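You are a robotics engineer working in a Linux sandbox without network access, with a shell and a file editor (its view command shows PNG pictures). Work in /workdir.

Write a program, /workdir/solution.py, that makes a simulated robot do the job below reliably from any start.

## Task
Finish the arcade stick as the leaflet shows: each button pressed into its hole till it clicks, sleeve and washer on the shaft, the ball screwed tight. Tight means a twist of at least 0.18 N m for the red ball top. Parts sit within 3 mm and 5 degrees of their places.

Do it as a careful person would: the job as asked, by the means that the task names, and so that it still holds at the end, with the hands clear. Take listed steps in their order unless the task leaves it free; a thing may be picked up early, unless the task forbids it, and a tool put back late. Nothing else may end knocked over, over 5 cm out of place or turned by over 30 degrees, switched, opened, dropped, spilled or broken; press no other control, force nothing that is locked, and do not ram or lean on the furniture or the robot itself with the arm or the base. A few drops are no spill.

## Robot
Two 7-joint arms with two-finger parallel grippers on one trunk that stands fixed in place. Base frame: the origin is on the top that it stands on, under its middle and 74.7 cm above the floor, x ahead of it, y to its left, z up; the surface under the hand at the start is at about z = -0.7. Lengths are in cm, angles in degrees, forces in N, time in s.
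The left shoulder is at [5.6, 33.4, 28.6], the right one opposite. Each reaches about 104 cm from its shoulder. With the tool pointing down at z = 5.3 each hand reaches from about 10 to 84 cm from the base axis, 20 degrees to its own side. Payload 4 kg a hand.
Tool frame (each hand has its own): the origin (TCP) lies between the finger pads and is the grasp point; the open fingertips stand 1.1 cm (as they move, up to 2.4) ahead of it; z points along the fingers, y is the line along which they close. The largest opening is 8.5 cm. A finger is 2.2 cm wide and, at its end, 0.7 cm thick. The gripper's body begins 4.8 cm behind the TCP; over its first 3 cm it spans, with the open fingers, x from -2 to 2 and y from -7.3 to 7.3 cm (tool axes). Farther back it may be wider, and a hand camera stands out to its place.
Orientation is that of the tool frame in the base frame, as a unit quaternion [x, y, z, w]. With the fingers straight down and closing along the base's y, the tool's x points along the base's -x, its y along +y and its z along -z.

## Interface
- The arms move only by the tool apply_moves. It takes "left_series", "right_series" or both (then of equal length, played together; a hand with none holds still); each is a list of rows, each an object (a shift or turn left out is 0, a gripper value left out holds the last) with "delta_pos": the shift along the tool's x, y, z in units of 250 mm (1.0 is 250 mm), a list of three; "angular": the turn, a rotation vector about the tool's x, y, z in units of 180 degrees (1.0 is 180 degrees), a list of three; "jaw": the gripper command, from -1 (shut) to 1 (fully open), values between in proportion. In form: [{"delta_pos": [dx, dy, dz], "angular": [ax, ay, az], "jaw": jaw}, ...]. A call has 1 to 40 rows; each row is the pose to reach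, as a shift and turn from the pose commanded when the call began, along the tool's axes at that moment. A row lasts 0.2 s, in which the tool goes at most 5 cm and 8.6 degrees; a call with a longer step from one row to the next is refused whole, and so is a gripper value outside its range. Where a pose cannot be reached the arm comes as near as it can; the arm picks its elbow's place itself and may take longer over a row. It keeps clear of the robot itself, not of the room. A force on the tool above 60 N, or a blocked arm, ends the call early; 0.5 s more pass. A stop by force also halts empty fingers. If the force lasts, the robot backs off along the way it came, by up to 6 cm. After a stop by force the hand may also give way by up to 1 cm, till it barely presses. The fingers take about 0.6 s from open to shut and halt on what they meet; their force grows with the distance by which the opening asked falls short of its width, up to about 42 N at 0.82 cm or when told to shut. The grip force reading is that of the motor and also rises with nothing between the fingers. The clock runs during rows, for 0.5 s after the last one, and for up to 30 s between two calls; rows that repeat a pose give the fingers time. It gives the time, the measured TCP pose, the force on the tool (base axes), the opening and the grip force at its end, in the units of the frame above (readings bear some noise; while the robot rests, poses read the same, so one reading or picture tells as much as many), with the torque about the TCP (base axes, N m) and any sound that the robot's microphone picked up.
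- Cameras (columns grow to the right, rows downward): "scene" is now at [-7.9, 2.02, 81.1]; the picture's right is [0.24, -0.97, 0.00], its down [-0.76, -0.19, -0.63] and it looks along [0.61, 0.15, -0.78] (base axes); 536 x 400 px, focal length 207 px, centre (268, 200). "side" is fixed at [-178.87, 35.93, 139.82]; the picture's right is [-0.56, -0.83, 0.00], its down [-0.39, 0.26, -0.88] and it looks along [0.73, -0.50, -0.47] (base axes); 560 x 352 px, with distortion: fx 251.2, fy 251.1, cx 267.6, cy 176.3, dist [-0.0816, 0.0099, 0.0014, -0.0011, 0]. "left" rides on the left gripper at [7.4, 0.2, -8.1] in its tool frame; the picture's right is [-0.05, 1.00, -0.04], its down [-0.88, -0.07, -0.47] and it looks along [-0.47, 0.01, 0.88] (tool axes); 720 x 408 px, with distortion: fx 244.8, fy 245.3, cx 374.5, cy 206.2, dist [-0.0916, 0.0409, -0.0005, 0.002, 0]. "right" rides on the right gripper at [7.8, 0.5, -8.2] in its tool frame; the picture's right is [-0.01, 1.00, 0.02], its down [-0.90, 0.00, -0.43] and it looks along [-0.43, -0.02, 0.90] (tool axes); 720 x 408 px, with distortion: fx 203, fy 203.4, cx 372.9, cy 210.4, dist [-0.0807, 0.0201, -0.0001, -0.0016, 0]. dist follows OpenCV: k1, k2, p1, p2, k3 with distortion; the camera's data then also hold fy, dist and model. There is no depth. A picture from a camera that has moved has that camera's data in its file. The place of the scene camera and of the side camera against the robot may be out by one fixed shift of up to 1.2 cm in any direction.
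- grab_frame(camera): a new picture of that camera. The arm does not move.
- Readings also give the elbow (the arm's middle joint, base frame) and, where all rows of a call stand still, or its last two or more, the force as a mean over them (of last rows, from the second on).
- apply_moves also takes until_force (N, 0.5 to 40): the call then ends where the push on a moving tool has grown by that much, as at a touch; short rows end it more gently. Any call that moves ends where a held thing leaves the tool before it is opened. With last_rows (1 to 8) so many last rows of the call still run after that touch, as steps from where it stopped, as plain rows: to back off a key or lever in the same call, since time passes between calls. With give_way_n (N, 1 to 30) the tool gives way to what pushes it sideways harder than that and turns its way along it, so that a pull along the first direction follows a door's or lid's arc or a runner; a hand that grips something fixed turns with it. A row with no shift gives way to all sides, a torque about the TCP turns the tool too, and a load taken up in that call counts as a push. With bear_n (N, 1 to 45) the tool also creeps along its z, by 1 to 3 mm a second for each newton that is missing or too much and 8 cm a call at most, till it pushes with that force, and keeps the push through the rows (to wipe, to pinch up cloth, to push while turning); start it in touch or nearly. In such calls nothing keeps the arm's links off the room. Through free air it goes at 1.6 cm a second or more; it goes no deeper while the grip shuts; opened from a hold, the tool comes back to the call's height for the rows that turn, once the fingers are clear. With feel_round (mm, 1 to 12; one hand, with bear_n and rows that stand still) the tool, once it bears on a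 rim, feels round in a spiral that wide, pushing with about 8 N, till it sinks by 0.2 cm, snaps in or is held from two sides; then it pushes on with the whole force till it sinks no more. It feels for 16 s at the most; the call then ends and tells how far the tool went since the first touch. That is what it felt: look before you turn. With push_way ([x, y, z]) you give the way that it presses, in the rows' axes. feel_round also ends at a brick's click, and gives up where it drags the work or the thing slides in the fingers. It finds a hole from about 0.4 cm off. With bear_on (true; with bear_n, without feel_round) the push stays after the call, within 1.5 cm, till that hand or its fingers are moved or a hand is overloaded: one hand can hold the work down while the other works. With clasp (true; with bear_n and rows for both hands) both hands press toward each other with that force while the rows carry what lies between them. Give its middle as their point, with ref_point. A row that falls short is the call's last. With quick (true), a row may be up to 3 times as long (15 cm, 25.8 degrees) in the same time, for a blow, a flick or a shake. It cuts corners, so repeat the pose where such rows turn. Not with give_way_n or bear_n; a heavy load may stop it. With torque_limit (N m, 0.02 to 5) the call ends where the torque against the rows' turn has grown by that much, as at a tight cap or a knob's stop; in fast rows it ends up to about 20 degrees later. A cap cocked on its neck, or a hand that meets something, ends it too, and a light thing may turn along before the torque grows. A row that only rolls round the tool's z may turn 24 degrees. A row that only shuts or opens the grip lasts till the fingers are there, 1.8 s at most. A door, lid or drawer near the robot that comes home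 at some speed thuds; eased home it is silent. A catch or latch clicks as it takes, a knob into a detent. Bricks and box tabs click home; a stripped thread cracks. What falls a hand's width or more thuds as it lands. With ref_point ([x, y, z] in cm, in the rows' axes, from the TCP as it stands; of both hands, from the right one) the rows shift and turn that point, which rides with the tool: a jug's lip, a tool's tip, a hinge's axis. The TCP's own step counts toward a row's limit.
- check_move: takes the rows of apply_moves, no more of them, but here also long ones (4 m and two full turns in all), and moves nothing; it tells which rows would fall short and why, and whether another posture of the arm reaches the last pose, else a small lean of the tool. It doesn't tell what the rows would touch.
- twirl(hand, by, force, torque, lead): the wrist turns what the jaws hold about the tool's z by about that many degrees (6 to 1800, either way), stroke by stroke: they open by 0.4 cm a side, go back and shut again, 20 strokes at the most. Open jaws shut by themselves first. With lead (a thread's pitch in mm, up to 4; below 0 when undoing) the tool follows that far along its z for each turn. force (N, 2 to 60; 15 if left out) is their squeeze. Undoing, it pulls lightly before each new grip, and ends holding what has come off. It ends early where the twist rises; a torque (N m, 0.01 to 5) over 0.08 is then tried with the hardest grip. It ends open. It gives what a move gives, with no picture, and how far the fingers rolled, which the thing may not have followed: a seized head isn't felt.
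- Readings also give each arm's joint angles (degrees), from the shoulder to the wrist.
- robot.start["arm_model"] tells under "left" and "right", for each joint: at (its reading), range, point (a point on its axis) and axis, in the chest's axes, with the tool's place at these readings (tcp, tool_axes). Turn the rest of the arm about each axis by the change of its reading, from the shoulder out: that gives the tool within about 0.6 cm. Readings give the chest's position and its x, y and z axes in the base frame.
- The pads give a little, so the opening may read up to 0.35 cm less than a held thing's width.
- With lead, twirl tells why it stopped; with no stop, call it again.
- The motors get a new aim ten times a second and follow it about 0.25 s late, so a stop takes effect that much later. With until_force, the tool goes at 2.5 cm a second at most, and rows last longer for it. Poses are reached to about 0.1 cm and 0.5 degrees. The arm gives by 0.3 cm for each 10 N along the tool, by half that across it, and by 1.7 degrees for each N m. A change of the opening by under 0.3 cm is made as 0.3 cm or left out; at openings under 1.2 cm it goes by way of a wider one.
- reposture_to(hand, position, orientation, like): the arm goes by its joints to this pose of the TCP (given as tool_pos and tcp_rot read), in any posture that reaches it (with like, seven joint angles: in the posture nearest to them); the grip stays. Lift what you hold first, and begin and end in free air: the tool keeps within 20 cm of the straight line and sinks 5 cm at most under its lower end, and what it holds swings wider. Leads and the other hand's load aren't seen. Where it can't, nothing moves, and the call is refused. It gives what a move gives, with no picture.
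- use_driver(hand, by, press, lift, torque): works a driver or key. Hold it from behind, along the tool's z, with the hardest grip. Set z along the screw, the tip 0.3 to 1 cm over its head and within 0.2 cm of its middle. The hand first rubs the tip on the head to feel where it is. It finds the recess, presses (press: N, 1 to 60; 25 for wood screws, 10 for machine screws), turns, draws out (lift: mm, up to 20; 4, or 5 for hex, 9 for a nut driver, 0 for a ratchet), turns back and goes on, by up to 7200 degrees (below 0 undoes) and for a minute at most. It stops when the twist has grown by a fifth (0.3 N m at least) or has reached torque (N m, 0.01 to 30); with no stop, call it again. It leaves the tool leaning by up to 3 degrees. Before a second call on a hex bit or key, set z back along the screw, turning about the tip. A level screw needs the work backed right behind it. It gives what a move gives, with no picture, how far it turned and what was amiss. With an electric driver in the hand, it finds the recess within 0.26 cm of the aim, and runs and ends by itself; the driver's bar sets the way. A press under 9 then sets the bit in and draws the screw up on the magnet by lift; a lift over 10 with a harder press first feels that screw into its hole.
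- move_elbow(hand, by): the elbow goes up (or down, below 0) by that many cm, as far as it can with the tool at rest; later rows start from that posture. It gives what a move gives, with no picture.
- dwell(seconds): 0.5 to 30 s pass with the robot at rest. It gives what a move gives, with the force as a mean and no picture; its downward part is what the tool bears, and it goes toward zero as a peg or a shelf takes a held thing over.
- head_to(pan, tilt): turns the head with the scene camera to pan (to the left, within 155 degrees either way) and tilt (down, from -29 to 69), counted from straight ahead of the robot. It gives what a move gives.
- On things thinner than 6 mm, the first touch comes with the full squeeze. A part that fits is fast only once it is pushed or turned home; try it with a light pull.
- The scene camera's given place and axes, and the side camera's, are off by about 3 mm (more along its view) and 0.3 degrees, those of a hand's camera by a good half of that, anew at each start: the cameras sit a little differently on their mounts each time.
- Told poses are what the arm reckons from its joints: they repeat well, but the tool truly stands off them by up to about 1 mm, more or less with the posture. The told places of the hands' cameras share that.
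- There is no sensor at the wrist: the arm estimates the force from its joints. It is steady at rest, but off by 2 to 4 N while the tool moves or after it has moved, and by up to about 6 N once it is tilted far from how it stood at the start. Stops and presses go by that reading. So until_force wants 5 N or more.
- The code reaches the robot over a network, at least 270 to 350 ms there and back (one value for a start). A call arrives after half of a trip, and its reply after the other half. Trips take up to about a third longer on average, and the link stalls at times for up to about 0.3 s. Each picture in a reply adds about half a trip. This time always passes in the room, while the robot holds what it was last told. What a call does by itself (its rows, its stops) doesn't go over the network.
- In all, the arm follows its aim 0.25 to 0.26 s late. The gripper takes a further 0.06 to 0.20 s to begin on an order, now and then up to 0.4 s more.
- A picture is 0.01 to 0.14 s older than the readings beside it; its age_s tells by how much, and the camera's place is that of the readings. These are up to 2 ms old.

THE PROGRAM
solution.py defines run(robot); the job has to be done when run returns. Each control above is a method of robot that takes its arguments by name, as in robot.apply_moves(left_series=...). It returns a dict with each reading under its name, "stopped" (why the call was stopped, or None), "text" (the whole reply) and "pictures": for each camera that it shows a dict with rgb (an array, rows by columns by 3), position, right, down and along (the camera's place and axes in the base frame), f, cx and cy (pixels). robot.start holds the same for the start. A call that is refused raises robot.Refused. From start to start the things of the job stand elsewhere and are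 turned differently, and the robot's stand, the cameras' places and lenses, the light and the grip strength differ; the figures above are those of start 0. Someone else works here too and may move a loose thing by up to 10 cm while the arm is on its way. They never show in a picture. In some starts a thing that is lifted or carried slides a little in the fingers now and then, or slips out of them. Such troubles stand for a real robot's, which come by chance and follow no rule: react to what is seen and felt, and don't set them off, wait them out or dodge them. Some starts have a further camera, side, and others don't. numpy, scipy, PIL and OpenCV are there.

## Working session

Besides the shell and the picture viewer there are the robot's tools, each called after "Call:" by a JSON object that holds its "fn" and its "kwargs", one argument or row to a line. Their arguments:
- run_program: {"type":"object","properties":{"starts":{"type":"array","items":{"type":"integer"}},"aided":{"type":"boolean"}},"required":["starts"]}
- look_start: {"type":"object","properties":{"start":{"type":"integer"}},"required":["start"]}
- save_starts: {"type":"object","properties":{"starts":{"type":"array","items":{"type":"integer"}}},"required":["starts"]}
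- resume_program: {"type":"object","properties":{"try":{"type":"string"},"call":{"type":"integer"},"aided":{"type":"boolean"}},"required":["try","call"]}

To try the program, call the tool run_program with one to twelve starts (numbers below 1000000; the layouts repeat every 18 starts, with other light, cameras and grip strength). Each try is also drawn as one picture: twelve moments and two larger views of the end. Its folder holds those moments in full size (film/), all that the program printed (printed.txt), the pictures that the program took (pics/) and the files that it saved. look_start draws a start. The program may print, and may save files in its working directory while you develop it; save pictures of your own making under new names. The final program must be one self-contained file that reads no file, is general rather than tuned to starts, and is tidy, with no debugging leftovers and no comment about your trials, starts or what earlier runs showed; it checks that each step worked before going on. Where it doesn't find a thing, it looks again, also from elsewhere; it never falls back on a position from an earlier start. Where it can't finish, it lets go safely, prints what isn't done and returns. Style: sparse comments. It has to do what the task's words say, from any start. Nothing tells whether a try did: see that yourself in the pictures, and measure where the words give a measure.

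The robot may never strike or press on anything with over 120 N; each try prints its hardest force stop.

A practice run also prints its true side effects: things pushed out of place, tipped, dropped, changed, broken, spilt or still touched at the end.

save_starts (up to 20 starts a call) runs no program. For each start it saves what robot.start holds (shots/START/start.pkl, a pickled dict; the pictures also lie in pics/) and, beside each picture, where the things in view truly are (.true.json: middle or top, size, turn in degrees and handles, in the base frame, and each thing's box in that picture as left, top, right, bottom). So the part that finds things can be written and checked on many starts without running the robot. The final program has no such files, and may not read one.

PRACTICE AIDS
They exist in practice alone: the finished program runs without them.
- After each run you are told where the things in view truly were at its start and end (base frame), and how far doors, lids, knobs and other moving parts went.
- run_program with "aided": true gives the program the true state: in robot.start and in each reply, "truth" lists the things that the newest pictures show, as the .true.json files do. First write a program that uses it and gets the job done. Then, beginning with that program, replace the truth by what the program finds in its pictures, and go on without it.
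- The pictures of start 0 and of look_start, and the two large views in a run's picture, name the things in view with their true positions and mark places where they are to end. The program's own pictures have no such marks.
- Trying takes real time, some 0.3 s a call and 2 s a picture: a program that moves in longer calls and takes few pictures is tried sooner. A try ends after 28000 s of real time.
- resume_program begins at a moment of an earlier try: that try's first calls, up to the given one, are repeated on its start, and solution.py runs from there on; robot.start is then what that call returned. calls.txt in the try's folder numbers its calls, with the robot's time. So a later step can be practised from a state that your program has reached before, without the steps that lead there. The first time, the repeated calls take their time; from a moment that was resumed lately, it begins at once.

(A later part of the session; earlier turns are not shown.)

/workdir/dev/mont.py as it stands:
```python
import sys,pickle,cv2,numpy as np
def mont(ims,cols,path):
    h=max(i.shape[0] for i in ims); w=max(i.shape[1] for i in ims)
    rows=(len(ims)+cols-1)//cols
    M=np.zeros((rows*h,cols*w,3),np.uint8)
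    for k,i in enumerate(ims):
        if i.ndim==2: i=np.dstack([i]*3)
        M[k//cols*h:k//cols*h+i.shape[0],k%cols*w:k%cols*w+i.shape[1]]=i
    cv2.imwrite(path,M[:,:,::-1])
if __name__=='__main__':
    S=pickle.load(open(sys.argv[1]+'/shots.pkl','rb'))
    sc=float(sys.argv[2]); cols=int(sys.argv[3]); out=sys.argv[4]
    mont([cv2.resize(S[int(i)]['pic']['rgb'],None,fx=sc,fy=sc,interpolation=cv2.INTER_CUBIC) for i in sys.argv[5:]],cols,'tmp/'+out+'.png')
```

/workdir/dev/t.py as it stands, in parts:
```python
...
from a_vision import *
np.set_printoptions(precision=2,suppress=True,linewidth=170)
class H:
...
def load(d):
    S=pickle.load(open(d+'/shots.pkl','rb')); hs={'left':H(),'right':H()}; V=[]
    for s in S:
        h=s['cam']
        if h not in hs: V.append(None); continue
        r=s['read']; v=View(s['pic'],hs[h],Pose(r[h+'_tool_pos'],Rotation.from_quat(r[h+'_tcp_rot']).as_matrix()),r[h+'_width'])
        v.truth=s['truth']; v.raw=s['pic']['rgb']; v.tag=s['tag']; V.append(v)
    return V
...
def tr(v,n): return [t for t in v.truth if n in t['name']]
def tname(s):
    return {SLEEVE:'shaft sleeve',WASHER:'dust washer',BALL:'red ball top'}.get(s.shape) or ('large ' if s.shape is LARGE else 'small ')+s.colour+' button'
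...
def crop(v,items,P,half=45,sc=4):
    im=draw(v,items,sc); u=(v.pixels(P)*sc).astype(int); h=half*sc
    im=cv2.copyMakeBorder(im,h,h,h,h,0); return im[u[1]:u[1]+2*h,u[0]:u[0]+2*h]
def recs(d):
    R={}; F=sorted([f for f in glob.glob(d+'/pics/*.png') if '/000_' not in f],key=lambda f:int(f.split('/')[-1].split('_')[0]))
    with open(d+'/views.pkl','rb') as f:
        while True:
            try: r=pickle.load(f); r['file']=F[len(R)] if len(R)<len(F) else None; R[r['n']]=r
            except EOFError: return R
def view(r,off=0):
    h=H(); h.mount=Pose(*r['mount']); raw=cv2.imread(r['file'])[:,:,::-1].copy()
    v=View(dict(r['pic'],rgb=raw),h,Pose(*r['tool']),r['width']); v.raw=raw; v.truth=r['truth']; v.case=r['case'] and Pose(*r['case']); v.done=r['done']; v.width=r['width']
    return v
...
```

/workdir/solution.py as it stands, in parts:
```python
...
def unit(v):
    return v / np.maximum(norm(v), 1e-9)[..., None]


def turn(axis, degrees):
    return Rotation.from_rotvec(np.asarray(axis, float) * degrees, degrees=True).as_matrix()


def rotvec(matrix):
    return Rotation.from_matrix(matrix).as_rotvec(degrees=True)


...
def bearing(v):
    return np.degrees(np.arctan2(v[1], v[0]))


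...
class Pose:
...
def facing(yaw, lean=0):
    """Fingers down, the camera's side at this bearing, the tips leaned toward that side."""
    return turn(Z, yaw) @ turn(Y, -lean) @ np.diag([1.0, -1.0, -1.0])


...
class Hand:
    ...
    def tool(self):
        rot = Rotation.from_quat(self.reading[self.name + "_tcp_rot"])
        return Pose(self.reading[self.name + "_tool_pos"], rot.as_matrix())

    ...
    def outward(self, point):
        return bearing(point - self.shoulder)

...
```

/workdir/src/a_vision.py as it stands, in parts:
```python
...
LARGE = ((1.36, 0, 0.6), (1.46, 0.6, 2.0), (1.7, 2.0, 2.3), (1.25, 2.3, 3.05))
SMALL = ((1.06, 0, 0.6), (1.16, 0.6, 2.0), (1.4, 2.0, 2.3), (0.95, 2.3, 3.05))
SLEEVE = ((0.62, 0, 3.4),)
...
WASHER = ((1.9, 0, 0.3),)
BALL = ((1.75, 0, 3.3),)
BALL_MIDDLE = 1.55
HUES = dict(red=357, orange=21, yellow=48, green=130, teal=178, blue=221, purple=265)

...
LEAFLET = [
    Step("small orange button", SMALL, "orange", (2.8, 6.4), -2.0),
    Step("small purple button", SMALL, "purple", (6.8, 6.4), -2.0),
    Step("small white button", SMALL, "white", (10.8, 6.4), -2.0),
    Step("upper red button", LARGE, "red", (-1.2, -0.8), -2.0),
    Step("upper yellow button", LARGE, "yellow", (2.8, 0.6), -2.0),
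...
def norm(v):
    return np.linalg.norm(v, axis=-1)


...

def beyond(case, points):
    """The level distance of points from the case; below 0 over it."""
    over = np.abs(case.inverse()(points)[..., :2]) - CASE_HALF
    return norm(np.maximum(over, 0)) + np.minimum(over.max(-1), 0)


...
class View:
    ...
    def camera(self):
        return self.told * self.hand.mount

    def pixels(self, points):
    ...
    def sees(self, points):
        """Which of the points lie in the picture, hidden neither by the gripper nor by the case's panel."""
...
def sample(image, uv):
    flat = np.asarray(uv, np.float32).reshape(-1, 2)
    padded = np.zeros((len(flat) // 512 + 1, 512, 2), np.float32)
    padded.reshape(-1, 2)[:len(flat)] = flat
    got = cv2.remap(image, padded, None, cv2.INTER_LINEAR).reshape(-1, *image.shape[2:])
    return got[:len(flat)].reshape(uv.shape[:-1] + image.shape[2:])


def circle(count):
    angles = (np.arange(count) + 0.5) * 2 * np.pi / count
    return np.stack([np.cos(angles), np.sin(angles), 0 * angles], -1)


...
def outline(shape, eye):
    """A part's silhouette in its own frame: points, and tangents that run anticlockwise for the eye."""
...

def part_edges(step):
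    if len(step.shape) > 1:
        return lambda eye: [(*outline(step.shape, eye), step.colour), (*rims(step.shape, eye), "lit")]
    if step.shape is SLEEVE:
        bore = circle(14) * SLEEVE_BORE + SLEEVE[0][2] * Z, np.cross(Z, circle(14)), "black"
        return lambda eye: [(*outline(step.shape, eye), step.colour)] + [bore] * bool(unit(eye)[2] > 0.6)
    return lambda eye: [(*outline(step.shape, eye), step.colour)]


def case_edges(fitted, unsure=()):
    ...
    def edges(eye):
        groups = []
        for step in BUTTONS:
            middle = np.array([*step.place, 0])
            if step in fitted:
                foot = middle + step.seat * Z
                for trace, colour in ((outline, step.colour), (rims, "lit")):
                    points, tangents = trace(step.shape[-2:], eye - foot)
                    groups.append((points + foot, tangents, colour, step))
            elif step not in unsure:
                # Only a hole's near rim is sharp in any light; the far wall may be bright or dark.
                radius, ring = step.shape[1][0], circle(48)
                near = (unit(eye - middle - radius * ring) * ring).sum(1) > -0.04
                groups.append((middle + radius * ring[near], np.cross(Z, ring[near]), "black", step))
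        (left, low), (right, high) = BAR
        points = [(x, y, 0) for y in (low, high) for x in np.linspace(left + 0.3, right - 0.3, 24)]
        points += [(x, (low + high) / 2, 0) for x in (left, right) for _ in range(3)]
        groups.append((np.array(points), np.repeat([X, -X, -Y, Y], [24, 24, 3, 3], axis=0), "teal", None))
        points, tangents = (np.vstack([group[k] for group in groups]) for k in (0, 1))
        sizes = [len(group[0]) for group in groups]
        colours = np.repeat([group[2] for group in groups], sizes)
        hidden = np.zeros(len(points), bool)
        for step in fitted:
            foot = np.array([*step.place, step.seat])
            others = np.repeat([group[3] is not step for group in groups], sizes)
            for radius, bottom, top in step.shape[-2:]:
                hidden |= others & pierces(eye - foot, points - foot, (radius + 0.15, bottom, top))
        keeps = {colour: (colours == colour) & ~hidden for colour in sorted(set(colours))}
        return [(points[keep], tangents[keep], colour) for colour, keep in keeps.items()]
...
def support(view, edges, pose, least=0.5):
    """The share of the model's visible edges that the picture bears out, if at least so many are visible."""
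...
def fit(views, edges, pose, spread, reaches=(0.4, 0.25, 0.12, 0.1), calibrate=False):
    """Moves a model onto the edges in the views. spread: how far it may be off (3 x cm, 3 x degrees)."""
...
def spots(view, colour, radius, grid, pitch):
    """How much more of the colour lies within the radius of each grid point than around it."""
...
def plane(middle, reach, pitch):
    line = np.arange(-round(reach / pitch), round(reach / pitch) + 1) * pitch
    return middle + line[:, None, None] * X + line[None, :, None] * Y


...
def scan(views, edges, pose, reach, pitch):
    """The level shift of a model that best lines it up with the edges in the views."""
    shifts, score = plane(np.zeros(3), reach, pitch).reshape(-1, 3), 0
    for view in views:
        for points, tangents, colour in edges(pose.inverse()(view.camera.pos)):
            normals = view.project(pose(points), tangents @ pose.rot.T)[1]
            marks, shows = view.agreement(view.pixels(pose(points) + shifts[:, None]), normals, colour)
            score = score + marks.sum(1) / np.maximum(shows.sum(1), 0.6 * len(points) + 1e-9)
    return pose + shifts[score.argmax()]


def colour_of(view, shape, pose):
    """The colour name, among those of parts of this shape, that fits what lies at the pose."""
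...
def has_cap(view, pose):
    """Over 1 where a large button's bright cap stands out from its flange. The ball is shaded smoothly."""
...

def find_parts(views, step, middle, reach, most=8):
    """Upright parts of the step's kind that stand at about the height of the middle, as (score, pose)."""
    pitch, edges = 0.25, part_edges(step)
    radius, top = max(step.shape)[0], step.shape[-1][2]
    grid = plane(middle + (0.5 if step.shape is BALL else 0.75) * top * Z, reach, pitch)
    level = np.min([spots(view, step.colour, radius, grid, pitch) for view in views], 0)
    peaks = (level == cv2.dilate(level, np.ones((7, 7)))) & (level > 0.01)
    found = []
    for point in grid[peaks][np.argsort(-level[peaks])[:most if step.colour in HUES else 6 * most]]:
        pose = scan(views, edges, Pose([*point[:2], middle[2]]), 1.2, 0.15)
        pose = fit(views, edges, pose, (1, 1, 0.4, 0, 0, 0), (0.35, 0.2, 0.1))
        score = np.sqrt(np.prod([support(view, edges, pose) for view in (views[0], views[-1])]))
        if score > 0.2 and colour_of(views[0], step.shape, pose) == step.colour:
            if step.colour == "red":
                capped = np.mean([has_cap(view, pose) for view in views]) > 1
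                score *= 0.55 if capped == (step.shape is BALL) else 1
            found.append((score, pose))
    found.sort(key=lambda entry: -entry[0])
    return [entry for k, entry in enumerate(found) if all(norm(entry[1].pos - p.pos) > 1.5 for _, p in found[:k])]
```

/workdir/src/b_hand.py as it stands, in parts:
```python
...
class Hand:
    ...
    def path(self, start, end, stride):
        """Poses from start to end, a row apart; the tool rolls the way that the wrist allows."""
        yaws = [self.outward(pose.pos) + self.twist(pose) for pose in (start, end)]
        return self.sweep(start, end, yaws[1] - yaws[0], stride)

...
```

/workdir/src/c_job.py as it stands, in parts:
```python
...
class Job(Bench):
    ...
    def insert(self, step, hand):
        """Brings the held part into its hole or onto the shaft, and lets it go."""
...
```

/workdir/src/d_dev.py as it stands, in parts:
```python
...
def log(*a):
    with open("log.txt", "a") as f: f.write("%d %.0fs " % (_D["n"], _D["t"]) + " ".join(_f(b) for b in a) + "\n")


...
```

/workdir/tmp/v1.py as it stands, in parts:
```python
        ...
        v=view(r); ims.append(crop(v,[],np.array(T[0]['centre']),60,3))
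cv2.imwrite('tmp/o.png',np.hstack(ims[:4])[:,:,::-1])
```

```bash
cd /workdir && cat > tmp/v2.py <<'E'
import sys; sys.path.insert(0,'dev')
from t import *
ims=[]
for d in ('016_start7','016_start3'):
  R=recs('runs/'+d)
  for n,r in R.items():
    T=[t for t in r['truth'] if 'ball' in t['name']]
    if T and n>190 and r['file']:
        v=view(r); c=np.array(T[0]['centre'])
        print(d[-1],n,c,T[0]['tilt'],T[0].get('yaw'),end=' | ')
        half=int(norm(v.pixels(c+2.3*v.camera.rot[:,0])-v.pixels(c)))
        im=cv2.resize(crop(v,[],c,half,3),(150,150)); cv2.putText(im,'%d %d'%(n,T[0]['tilt']),(2,12),0,.45,(255,255,255)); ims.append(im)
while len(ims)%10: ims.append(ims[0]*0)
cv2.imwrite('tmp/o.png',np.vstack([np.hstack(ims[i:i+10]) for i in range(0,len(ims),10)])[:,:,::-1])
E
python3 tmp/v2.py; echo; python3 - <<'E'
import re,glob,numpy as np,pickle
for h in 'lr':
    J=[]
    for f in glob.glob('runs/017_*/moves.txt'):
        for l in open(f):
            p=l.split()
            if p[2]==h: J.append([int(x) for x in re.findall(r'\[([-\d ]+)\]',l)[0].split()])
    J=np.array(J); print(h,J.min(0),J.max(0),np.percentile(J,[2,98],axis=0))
s=pickle.load(open(sorted(glob.glob('shots/*/start.pkl'))[0],'rb'))
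m=s['arm_model']['right']; print(m['range']); print(np.round(m['point'],1).tolist(),m['tcp'])
E
```

```text
7 195 [ 75.6 -16.5   1.4] 52 28.0 | 7 197 [ 75.6 -16.5   1.4] 52 28.0 | 7 199 [ 75.6 -16.5   1.4] 52 28.0 | 7 201 [ 75.6 -16.5   1.4] 52 28.0 | 7 203 [ 75.6 -16.5   1.4] 52 28.0 | 7 205 [ 75.6 -16.5   1.4] 52 28.0 | 7 207 [ 75.6 -16.5   1.4] 52 28.0 | 7 209 [ 75.6 -16.5   1.4] 52 28.0 | 7 211 [ 75.6 -16.5   1.4] 52 28.0 | 7 222 [ 74.6 -17.    1.3] 143 -172.0 | 7 224 [ 74.6 -17.    1.3] 143 -172.0 | 7 226 [ 74.6 -17.    1.3] 143 -172.0 | 7 228 [ 74.6 -17.    1.3] 143 -172.0 | 7 230 [ 74.6 -17.    1.3] 143 -172.0 | 7 232 [ 74.6 -17.    1.3] 143 -172.0 | 7 234 [ 74.6 -17.    1.3] 143 -172.0 | 7 236 [ 74.6 -17.    1.3] 143 -172.0 | 7 238 [ 74.6 -17.    1.3] 143 -172.0 | 3 195 [ 67.  -21.    1.2] 159 -154.0 | 3 197 [ 67.  -21.    1.2] 159 -154.0 | 3 199 [ 67.  -21.    1.2] 159 -154.0 | 3 201 [ 67.  -21.    1.2] 159 -154.0 | 3 203 [ 67.  -21.    1.2] 159 -154.0 | 3 205 [ 67.  -21.    1.2] 159 -154.0 | 3 207 [ 67.  -21.    1.2] 159 -154.0 | 3 209 [ 67.  -21.    1.2] 159 -154.0 | 3 211 [ 67.  -21.    1.2] 159 -154.0 | 3 222 [ 66.9 -20.8   1.2] 144 -149.0 | 3 224 [ 66.9 -20.8   1.2] 144 -149.0 | 3 226 [ 66.9 -20.8   1.2] 144 -149.0 | 3 228 [ 66.9 -20.8   1.2] 144 -149.0 | 
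l [-36 -57 -50  37 -38  15 -80] [175  65 104 135  68 114 127] [[-13.   -29.76 -19.    43.   -27.    18.   -61.  ]
 [103.76  62.    69.38 133.    30.14  93.38  56.  ]]
r [ -46    0  -61   29  -36  -21 -165] [ 98  72  68 132  40 104  76] [[-19.    19.   -37.    34.   -23.    20.   -82.54]
 [ 70.    66.    36.54 112.    34.54  89.    57.54]]
[[-175.0, 175.0], [-126.0, 126.0], [-175.0, 175.0], [2.0, 145.0], [-175.0, 175.0], [-117.0, 117.0], [-175.0, 175.0]]
[[6.0, -33.0, -12.8], [5.8, -33.5, 0.0], [13.3, -37.4, 19.3], [21.6, -40.2, 38.4], [36.2, -54.6, 34.5], [43.4, -62.1, 32.5], [43.4, -62.1, 15.8]] [43.37, -62.06, 1.54]
```

View /workdir/tmp/o.png

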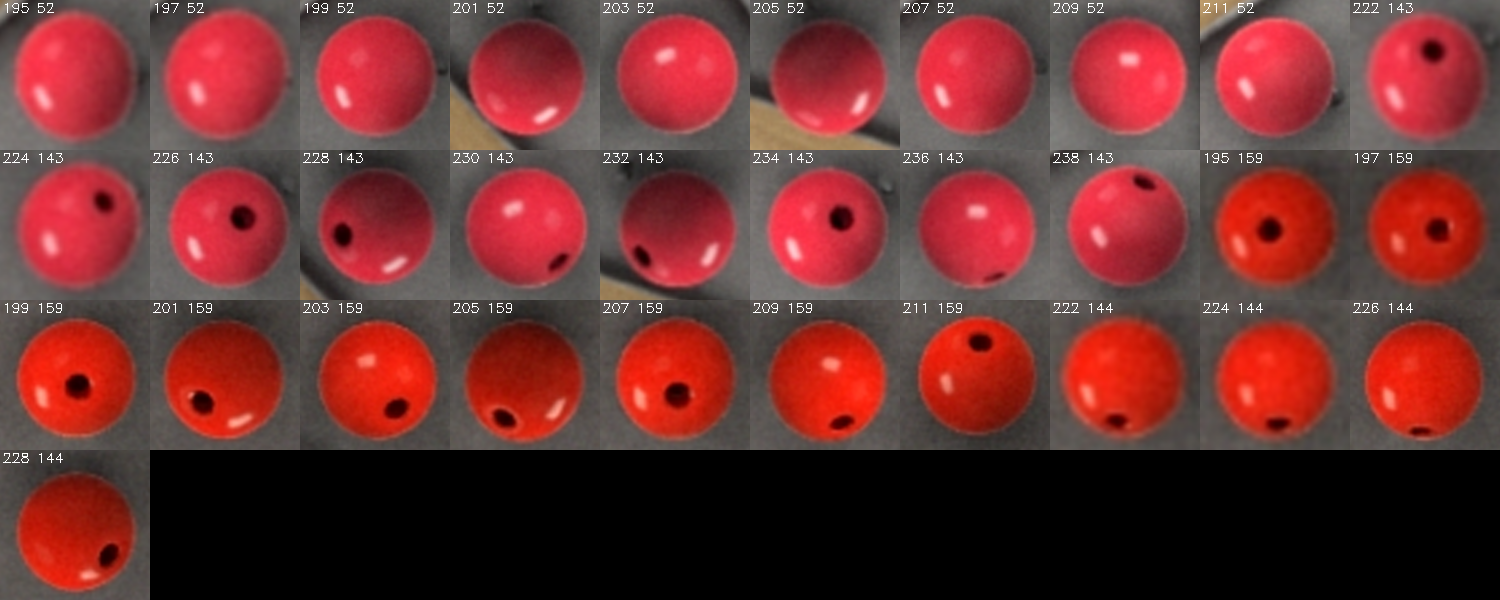

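```bash
cd /workdir && python3 - <<'E'
import re,glob,numpy as np,pickle
for f in sorted(glob.glob('runs/017_*/moves.txt')):
    k=0
    for l in open(f):
        p=l.split(); J=[int(x) for x in re.findall(r'\[([-\d ]+)\]',l)[0].split()]
        if p[2]=='r' and (J[5]<5 or J[1]>70 or abs(J[6])>150 or abs(J[2])>60):
            k+=1
            if k<3: print(f[9:16],l[:130].strip())
E
cat > tmp/v3.py <<'E'
import sys,pickle,glob; sys.path.insert(0,'.')
from solution import *
s=pickle.load(open(sorted(glob.glob('shots/*/start.pkl'))[0],'rb'))
class Rb: start=s
def fk(name,q):
    m=s['arm_model'][name]; T=Pose()
    for a,p,ax,x in zip(m['at'],m['point'],m['axis'],q):
        R=turn(unit(np.array(ax)),x-a); T=T*Pose(np.array(p)-R@p,R)
    A=np.array(m['tool_axes']).T
    return Pose(s['chest position'],np.array(s['chest axes']).T)*T*Pose(m['tcp'],A)
def posture(self,tool):
    upper, fore, last = self.links
    reach = tool.pos - last * tool.rot[:, 2] - self.shoulder
    cosine = (norm(reach) ** 2 - upper ** 2 - fore ** 2) / (2 * upper * fore)
    elbow = np.arccos(np.clip(cosine, -1, 1))
    shoulder = np.arccos(unit(reach)[2]) - np.arctan2(fore * np.sin(elbow), upper + fore * np.cos(elbow))
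    forearm = turn(Z, bearing(reach)) @ turn(Y, np.degrees(shoulder + elbow))
    a,b,c = Rotation.from_matrix(forearm.T @ tool.rot @ turn(Z,180)).as_euler("ZYZ", degrees=True)
    return np.array([-bearing(reach), np.degrees(shoulder),0,np.degrees(elbow),a,b,c])
for n in ('left','right'):
    h=Hand(Rb,n); print(h.links)
    for yaw,lean in ((0,0),(40,0),(100,50),(-60,50),(30,-25)):
        t=Pose([50,0,8],facing(h.outward(np.array([50,0,8]))+yaw,lean)); q=posture(h,t)
        sg=np.array([h.side,1,1,1,h.side,1,h.side])
        f=fk(n,q*sg); print(n,yaw,lean,q,h.posture(t)[[5,6]],f.pos-t.pos,rotvec(f.rot.T@t.rot))
E
python3 tmp/v3.py
```

```text
start22 381 799.50 r twirl 0 [57.97 0.83 10.85] yaw 213 F [-1.20 0.40 -1.00] w 5.04 [45 54 30 61 -26 70 -163] {'by': 720, 'force': 20, 'to
start22 382 860.60 r twirl 0 [57.95 0.78 10.79] yaw 213 F [-2.10 0.00 -0.50] w 5.04 [46 54 32 62 -28 70 -163] {'by': 720, 'force': 20, 'to
start23 288 573.40 r apply 12 [31.21 18.87 7.34] yaw 134 F [-1.00 1.60 0.40] w 4.64 [20 65 -61 82 37 50 54]
start23 290 575.00 r apply 1 [30.96 18.67 6.73] yaw 135 F [-1.30 0.70 0.70] w 4.64 [21 65 -61 83 37 49 54]
start27 274 536.20 r apply 7 [12.77 18.54 6.91] yaw 93 F [-0.10 3.10 2.50] w 4.64 [71 37 -7 124 19 -15 -3]
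start27 276 537.80 r apply 1 [12.62 18.46 6.23] yaw 93 F [0.10 1.00 2.60] w 4.64 [71 38 -7 124 19 -16 -2]
start28 383 803.40 r twirl 0 [59.41 4.45 10.32] yaw 216 F [-1.40 1.00 -0.60] w 4.93 [46 59 32 52 -28 74 -165] {'by': 720, 'force': 20, 'to
start28 384 863.00 r twirl 0 [59.43 4.45 10.18] yaw 225 F [-0.90 0.40 0.40] w 4.93 [45 59 28 51 -25 74 -156] {'by': 720, 'force': 20, 'tor
start29 409 849.00 r twirl 0 [50.15 -5.65 11.03] yaw 212 F [0.10 1.00 0.50] w 5.04 [56 45 43 88 -34 60 -151] {'by': 720, 'force': 20, 'tor
start29 410 909.00 r twirl 0 [50.16 -5.64 10.83] yaw 212 F [0.30 -1.10 0.30] w 5.04 [55 44 40 88 -32 58 -153] {'by': 720, 'force': 20, 'to
start30 358 690.80 r apply 17 [55.63 -14.16 12.69] yaw 28 F [-1.10 -1.90 0.70] w 3.48 [11 29 -7 120 39 -3 -29]
start30 359 693.20 r apply 8 [49.14 -10.63 13.44] yaw 28 F [-0.60 0.40 1.40] w 3.48 [35 23 11 129 36 -8 -36]
start31 371 805.80 r twirl 0 [38.69 -3.60 10.83] yaw 221 F [1.40 -0.60 -0.90] w 5.04 [68 35 39 105 -30 49 -151] {'by': 720, 'force': 20, '
start31 372 865.90 r twirl 0 [38.69 -3.58 10.70] yaw 221 F [1.50 -1.60 -2.90] w 5.04 [69 36 41 105 -30 49 -152] {'by': 720, 'force': 20, '
[42.09 31.44 30.95]
left 0 0 [36.95 46.11  0.   80.62 -0.   53.27 -0.  ] [53.27 -0.  ] [ 0.3  -0.46  0.01] [ 0.   -0.    0.02]
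left 40 0 [ 36.95  46.11   0.    80.62   0.    53.27 -40.  ] [ 53.27 -40.  ] [ 0.3  -0.47  0.01] [0.01 0.   0.02]
left 100 50 [  58.33   65.6     0.     59.49   40.89   87.53 -135.63] [  87.53 -100.  ] [ 0.27 -0.41 -0.02] [-0.02  0.01  0.02]
left -60 50 [ 11.77  50.82   0.    99.36 -70.93  53.87 142.15] [53.87 60.  ] [ 0.4  -0.47  0.03] [-0.02 -0.01  0.01]
left 30 -25 [ 31.37  63.81   0.    46.88 -10.07  92.28 -22.77] [ 92.28 -30.  ] [ 0.31 -0.47  0.02] [ 0.02 -0.    0.02]
[42.08 31.44 30.95]
right 0 0 [-37.17  46.02   0.    80.82   0.    53.16  -0.  ] [53.16 -0.  ] [ 0.11  0.62 -0.  ] [-0.    0.01  0.02]
right 40 0 [-37.17  46.02   0.    80.82  -0.    53.16 -40.  ] [ 53.16 -40.  ] [ 0.11  0.63 -0.  ] [-0.01  0.    0.02]
right 100 50 [ -15.76   65.5     0.     59.73   40.88   87.43 -135.75] [  87.43 -100.  ] [0.17 0.65 0.02] [-0.02 -0.01  0.01]
right -60 50 [-62.4   50.76   0.    99.52 -70.97  53.85 142.28] [53.85 60.  ] [ 0.08  0.54 -0.02] [-0.01 -0.    0.01]
right 30 -25 [-42.77  63.66   0.    47.21 -10.06  92.1  -22.73] [ 92.1 -30. ] [ 0.1   0.61 -0.01] [0.   0.   0.02]
```

```bash
cd /workdir && cp -r src src_v2 && python3 - <<'E'
import re
p='src/a_vision.py'; s=open(p).read()
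def rep(a,b,n=1):
    global s
    assert s.count(a)>=1,a
    s=s.replace(a,b) if n==0 else s.replace(a,b,n)
rep('''def beyond(case, points):''','''def tilt_of(rot):
    return np.degrees(np.arccos(np.clip(rot[2, 2], -1, 1)))


def middle_of(shape, pose):
    return pose((BALL_MIDDLE if shape is BALL else shape[-1][2] / 2) * Z)


def resting(shape, point, yaw, tilt):
    """The pose of a part that rests over this point of a floor, with its top tilted toward that bearing."""
    pose = Pose(rot=turn(Z, yaw) @ turn(Y, tilt))
    low = min(pose([radius, 0, end])[2] for radius, *ends in shape for end in ends)
    return pose + (point - [*middle_of(shape, pose)[:2], low])


def ball_pose(middle, hole):
    pose = Pose(rot=turn(Z, bearing(-hole)) @ turn(Y, np.degrees(np.arccos(-hole[2]))))
    return pose + (middle - middle_of(BALL, pose))


def beyond(case, points):''')
rep('''def part_edges(step):
    if len''','''def silhouette(step):
    return lambda eye: [(*outline(step.shape, eye), step.colour)]


def part_edges(step):
    """The edges of an upright part."""
    if len''')
rep('''    return lambda eye: [(*outline(step.shape, eye), step.colour)]


def case_edges(fitted, unsure=()):''','''    return silhouette(step)


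def case_edges(fitted):''')
rep("            elif step not in unsure:\n","            else:\n")
rep('''    """The level shift of a model that best lines it up with the edges in the views."""''','''    """Shifts a model level till it lines up best with the edges in the views. Gives a score and the pose."""''')
rep("    return pose + shifts[score.argmax()]\n","    return score.max(), pose + shifts[score.argmax()]\n")
i=s.index('def find_parts')
s=s[:i]+'''def find_hole(views, middle):
    """The direction from the ball's middle to its hole; None if no view shows it."""
    ways = unit(np.random.default_rng(0).normal(size=(6000, 3)))
    side = unit(np.cross(ways, Z))
    around = circle(12) @ np.stack([side, np.cross(ways, side), ways], 1)
    inner, outer = (middle + 1.65 * unit(ways[:, None] + spread * around) for spread in (0.12, 0.45))
    total, weights = 0, 0.05
    for view in views:
        dark, bright = (np.log(sample(view.rgb, view.pixels(points))[..., 0] + 20) for points in (inner, outer))
        facing_eye = (unit(view.camera.pos - inner.mean(1)) * ways).sum(1)
        weight = np.maximum(facing_eye - 0.2, 0) * view.sees(outer).all(1)
        total, weights = total + weight * (np.percentile(bright, 20, 1) - dark.mean(1)), weights + weight
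    depth = total / weights
    log("hole", depth.max(), ways[depth.argmax()])  #D
    return ways[depth.argmax()] if depth.max() > 0.25 else None


def blobs(views, step, middle, reach):
    """The likeliest places of the step's part at the height of the middle, by its colour."""
    grid = plane(middle, reach, 0.25)
    level = np.min([spots(view, step.colour, max(step.shape)[0], grid, 0.25) for view in views], 0)
    peaks = (level == cv2.dilate(level, np.ones((7, 7)))) & (level > 0.01)
    return grid[peaks][np.argsort(-level[peaks])[:8 if step.colour in HUES else 48]]


def rating(views, edges, pose):
    return np.prod([support(view, edges, pose) for view in views]) ** (1 / len(views))


def distinct(shape, found):
    """The best of the (score, pose) pairs at each place."""
    found = sorted(found, key=lambda entry: -entry[0])
    places = np.array([middle_of(shape, pose)[:2] for _, pose in found])
    return [entry for k, entry in enumerate(found) if all(norm(places[:k] - places[k]) > 1.5)]


def find_upright(views, step, middle, reach):
    """Upright parts of the step's kind that stand at about the height of the middle, as (score, pose)."""
    edges, found = part_edges(step), []
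    for point in blobs(views, step, middle + (0.5 if step.shape is BALL else 0.75) * step.shape[-1][2] * Z, reach):
        pose = scan(views, edges, Pose([*point[:2], middle[2]]), 1.2, 0.15)[1]
        pose = fit(views, edges, pose, (1, 1, 0.4, 0, 0, 0), (0.35, 0.2, 0.1))
        score = rating(views, edges, pose)
        if score > 0.2 and colour_of(views[0], step.shape, pose) == step.colour:
            if step.colour == "red":
                capped = np.mean([has_cap(view, pose) for view in views]) > 1
                score *= 0.55 if capped == (step.shape is BALL) else 1
            found.append((score, pose))
    return distinct(step.shape, found)


def find_toppled(views, step, middle, reach):
    """Parts of the step's kind that lie, lean or stand on their heads there, as (score, pose)."""
    edges, found = silhouette(step), []
    stances = [(yaw, tilt) for tilt in TOPPLED[step.shape] for yaw in range(0, 360 if tilt < 180 else 1, 24)]
    for point in blobs(views, step, middle + min(max(step.shape)[0], 1.3) * Z, reach)[:16]:
        floor = np.array([*point[:2], middle[2]])
        scans = [scan(views, edges, resting(step.shape, floor, *stance), 1.0, 0.2) for stance in stances]
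        for _, pose in sorted(scans, key=lambda entry: -entry[0])[:4]:
            pose = fit(views, edges, pose, (1, 1, 0.4, 4, 4, 15), (0.4, 0.25, 0.15, 0.1))
            if tilt_of(pose.rot) > UPRIGHT and colour_of(views[0], step.shape, pose) == step.colour:
                found.append((rating(views, edges, pose), pose))
    return distinct(step.shape, found)
'''
rep('''HUES = dict''','''# The tilts in degrees at which parts may come to rest, and the most that counts as upright.
TOPPLED = {LARGE: (82, 180), SMALL: (82, 180), SLEEVE: (90,), WASHER: (20,), BALL: ()}
UPRIGHT = 10
HUES = dict''')
open(p,'w').write(s)
t=open('dev/t.py').read()
if 'a_vision.log' not in t:
    t=t.replace("np.set_printoptions","import a_vision\na_vision.log=lambda *a: LOG.append(a)\nLOG=[]\nnp.set_printoptions",1); open('dev/t.py','w').write(t)
E
cat > tmp/v4.py <<'E'
import sys; sys.path.insert(0,'dev')
from t import *
L=LEAFLET
def test(d,ns,step,reach=20):
    R=recs('runs/'+d); V=[view(R[n]) for n in ns]; case=V[0].case
    T=tr(V[-1],tname(step)) or tr(V[0],tname(step)); mid=np.mean([v.tool.pos for v in V],0)
    t0=time.time(); out=[]
    for z in (case.pos[2]-4.25,case.pos[2]):
        for f in (find_upright,find_toppled):
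            for sc,p in f(V,step,np.array([*mid[:2],z]),reach):
                if sc>.4:
                    t=min(T,key=lambda t:norm(t['centre']-p(1.65*Z))) if T else None
                    e=t and t['centre']-p((1.65 if step.shape is not WASHER else .15)*Z)
                    out.append((sc,'%s %.2f t%.0f %s'%(f.__name__[5],sc,tilt_of(p.rot),('[T%d e%s]'%(t['tilt'],e) if t and norm(e)<1.5 else 'FALSE%s'%p.pos.round()))))
    print(d[-7:],ns,step.name,'%.1fs'%(time.time()-t0),' | '.join(o[1] for o in sorted(out)[::-1][:5]))
if __name__=='__main__':
  for d in ('016_start7','016_start3'):
    for n,k in ((70,0),(88,1),(106,2),(124,7),(142,3),(161,11),(179,12),(197,13)): test(d,(n-2,n),L[k])
  test('016_start11',(104,106),L[2]); test('017_start32',(62,64),L[0])
E
python3 tmp/v4.py
```

```text
_start7 (68, 70) small orange button 2.2s t 0.69 t85 [T82 e[0.11 0.06 0.19]] | u 0.44 t0 [T82 e[-0.54 -0.04 -0.46]]
_start7 (86, 88) small purple button 2.0s t 0.63 t83 [T82 e[ 0.05 -0.01 -0.07]] | u 0.43 t0 [T82 e[-0.5  -0.31 -0.65]]
_start7 (104, 106) small white button 5.8s t 0.70 t82 [T82 e[ 0.04  0.05 -0.09]]
_start7 (122, 124) lower white button 6.2s u 0.86 t0 [T0 e[ 0.02 -0.01  0.  ]] | t 0.82 t172 [T0 e[ 0.04 -0.02 -0.54]]
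_start7 (140, 142) upper red button 2.3s t 0.72 t79 [T82 e[-0.06 -0.01 -0.1 ]] | t 0.57 t178 [T0 e[0.13 0.13 0.37]]
_start7 (159, 161) sleeve 2.9s t 0.79 t91 [T90 e[0.01 0.01 0.01]] | t 0.61 t93 FALSE[ 55. -18.   3.] | t 0.57 t91 FALSE[ 61. -11.   3.] | t 0.57 t90 FALSE[ 48. -17.   4.] | t 0.57 t92 FALSE[ 60. -13.   3.]
_start7 (177, 179) washer 2.4s u 0.96 t0 [T0 e[-0.06  0.07  0.01]] | t 0.91 t13 [T0 e[-0.09  0.08 -0.12]] | t 0.61 t23 FALSE[ 37. -15.   4.] | t 0.50 t22 FALSE[40. -1.  4.] | t 0.47 t22 FALSE[46. -0.  4.]
_start7 (195, 197) ball top 0.2s u 0.91 t0 [T52 e[-0.01 -0.07 -0.06]]
_start3 (68, 70) small orange button 2.2s t 0.68 t82 [T82 e[ 0.13 -0.02  0.01]]
_start3 (86, 88) small purple button 1.7s 
_start3 (104, 106) small white button 5.9s t 0.79 t84 [T82 e[ 0.01  0.01 -0.04]] | u 0.44 t0 [T82 e[-0.55 -0.47 -0.76]]
_start3 (122, 124) lower white button 6.2s t 0.79 t83 [T82 e[0.08 0.08 0.03]] | u 0.45 t0 [T82 e[ 0.04 -0.13 -0.15]]
_start3 (140, 142) upper red button 2.5s u 0.79 t0 [T0 e[0.07 0.02 0.02]] | u 0.78 t0 [T0 e[-0.05  0.06 -0.09]] | t 0.77 t173 [T0 e[ 0.11  0.05 -0.68]] | t 0.51 t179 [T0 e[0.04 0.02 0.39]]
_start3 (159, 161) sleeve 2.6s t 0.82 t91 [T90 e[-0.11 -0.07 -0.12]] | t 0.43 t92 FALSE[55.  5.  4.]
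_start3 (177, 179) washer 2.4s t 0.50 t21 FALSE[51. -6.  4.] | t 0.47 t21 FALSE[56. -5.  4.] | t 0.43 t23 FALSE[59.  3.  4.] | t 0.43 t23 FALSE[48.  4.  4.] | t 0.42 t23 FALSE[55.  1.  4.]
_start3 (195, 197) ball top 0.2s u 0.92 t0 [T159 e[-0.02 -0.04 -0.11]] | u 0.48 t0 FALSE[ 54. -23.  -1.]
start11 (104, 106) small white button 5.7s t 0.66 t81 [T82 e[ 0.08  0.05 -0.08]] | u 0.41 t0 [T82 e[-0.57 -0.42 -0.77]]
start32 (62, 64) small orange button 2.3s t 0.69 t78 [T82 e[ 0.03  0.07 -0.08]] | t 0.44 t179 FALSE[ 78. -24.   3.]
```

```bash
cd /workdir && cat > tmp/v5.py <<'E'
import sys; sys.path.insert(0,'dev')
from t import *
L=LEAFLET; ims=[]
for d,ns,k in (('017_start32',(56,59),0),('016_start3',(122,124),7),('016_start7',(140,142),3)):
    R=recs('runs/'+d); V=[view(R[n]) for n in ns]; T=[t for t in tr(V[0],tname(L[k])) if t['tilt']>5][0]
    sc,p=find_toppled(V,L[k],np.array([*T['centre'][:2],V[0].case.pos[2]-4.0]),3)[0]
    print(sc,[support(v,silhouette(L[k]),p) for v in V],tilt_of(p.rot))
    for v in V:
        c=p(1.6*Z); half=int(norm(v.pixels(c+2.8*v.camera.rot[:,0])-v.pixels(c)))
        ims.append(cv2.resize(crop(v,[(silhouette(L[k]),p)],c,half,7),(330,330),interpolation=cv2.INTER_AREA))
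cv2.imwrite('tmp/o.png',np.hstack([ims[i] for i in (0,1,2,4)])[:,:,::-1])
E
python3 tmp/v5.py
```

```text
0.6426593744586285 [np.float64(0.6973638340267443), np.float64(0.5922461868931914)] 84.3785010582916
0.7935532588669205 [np.float64(0.7922733102454078), np.float64(0.7948352752956566)] 83.46920521756985
0.7153128424137202 [np.float64(0.7127972874491691), np.float64(0.7178372751011401)] 79.79102372341357
```

View /workdir/tmp/o.png

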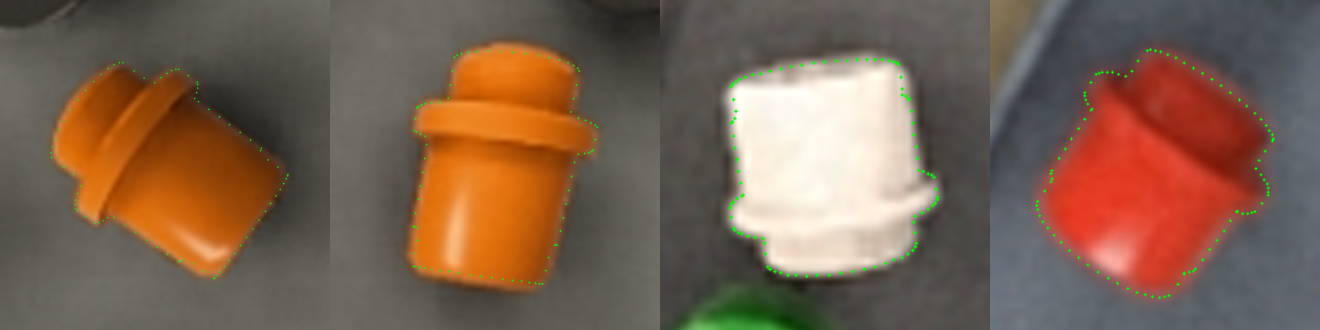

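```bash
cd /workdir && cat > tmp/v6.py <<'E'
import sys; sys.path.insert(0,'dev')
from t import *
ims=[]
for d,n in (('017_start29',350),('017_start30',358)):
    R=recs('runs/'+d); n=min(R,key=lambda k:abs(k-n)); v=view(R[n]); im=v.raw.copy()
    for s in ((-4.5,2.6),(-12,2.7),(-7,7),(-11.5,7),(-12,-6.5),(-6,-7),(4.8,-1.55)):
        cv2.circle(im,tuple(v.pixels(v.case([*s,0])).astype(int)),2,(255,0,255),-1)
    ims.append(im)
R=recs('runs/017_start30'); v=view(R[sorted(R)[7]]); im=v.raw.copy()
for s in ((-4.5,2.6),(-12,2.7),(-7,7),(-11.5,7),(-12,-6.5),(-6,-7),(4.8,-1.55)):
    cv2.circle(im,tuple(v.pixels(v.case([*s,0])).astype(int)),2,(255,0,255),-1)
cv2.imwrite('tmp/o.png',np.hstack([ims[0],im])[:,:,::-1])
E
python3 tmp/v6.py; grep -n "candidates\|search\|=====" runs/017_start29/log.txt | sed -n 16,32p | cut -c1-150; grep stock runs/017_start29/log.txt | sed 's/\]\] \[/\n/g' | grep -i "red\|sleeve\|ball"
```

```text
115:225 447s candidates [[0.88 [18.40 18.30 0.37]]]
129:250 500s ===== lower red button
130:250 500s candidates [[1.00 [15.91 9.67 0.21]] [0.30 [74.25 -12.97 -0.07]]]
136:260 523s search [[0.78 [16.01 9.59 0.34]] [0.76 [16.03 9.54 0.53]]]
154:288 575s ===== lower yellow button
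155:288 575s candidates [[0.75 [31.45 32.43 0.22]]]
168:312 622s ===== lower green button
169:312 622s candidates [[0.92 [23.85 22.77 -0.03]]]
182:336 660s ===== sleeve
183:336 660s candidates []
184:341 668s search []
185:345 676s search []
186:350 688s search [[0.70 [59.67 -24.43 0.08]]]
196:367 720s ===== washer
197:367 720s candidates [[1.07 [68.13 -19.46 0.98]]]
207:384 750s ===== ball top
208:384 750s candidates [[1.06 [74.26 -13.01 0.17]]]
52 133s stock [[ball top 0.77 [25.68 11.66 0.16
ball top 0.80 [15.79 9.50 0.12
lower red button 1.02 [25.69 11.70 0.40
lower red button 1.00 [16.00 9.61 0.35
lower red button 0.69 [74.25 -12.97 -0.07
ball top 1.06 [74.24 -12.98 0.44]]]
```

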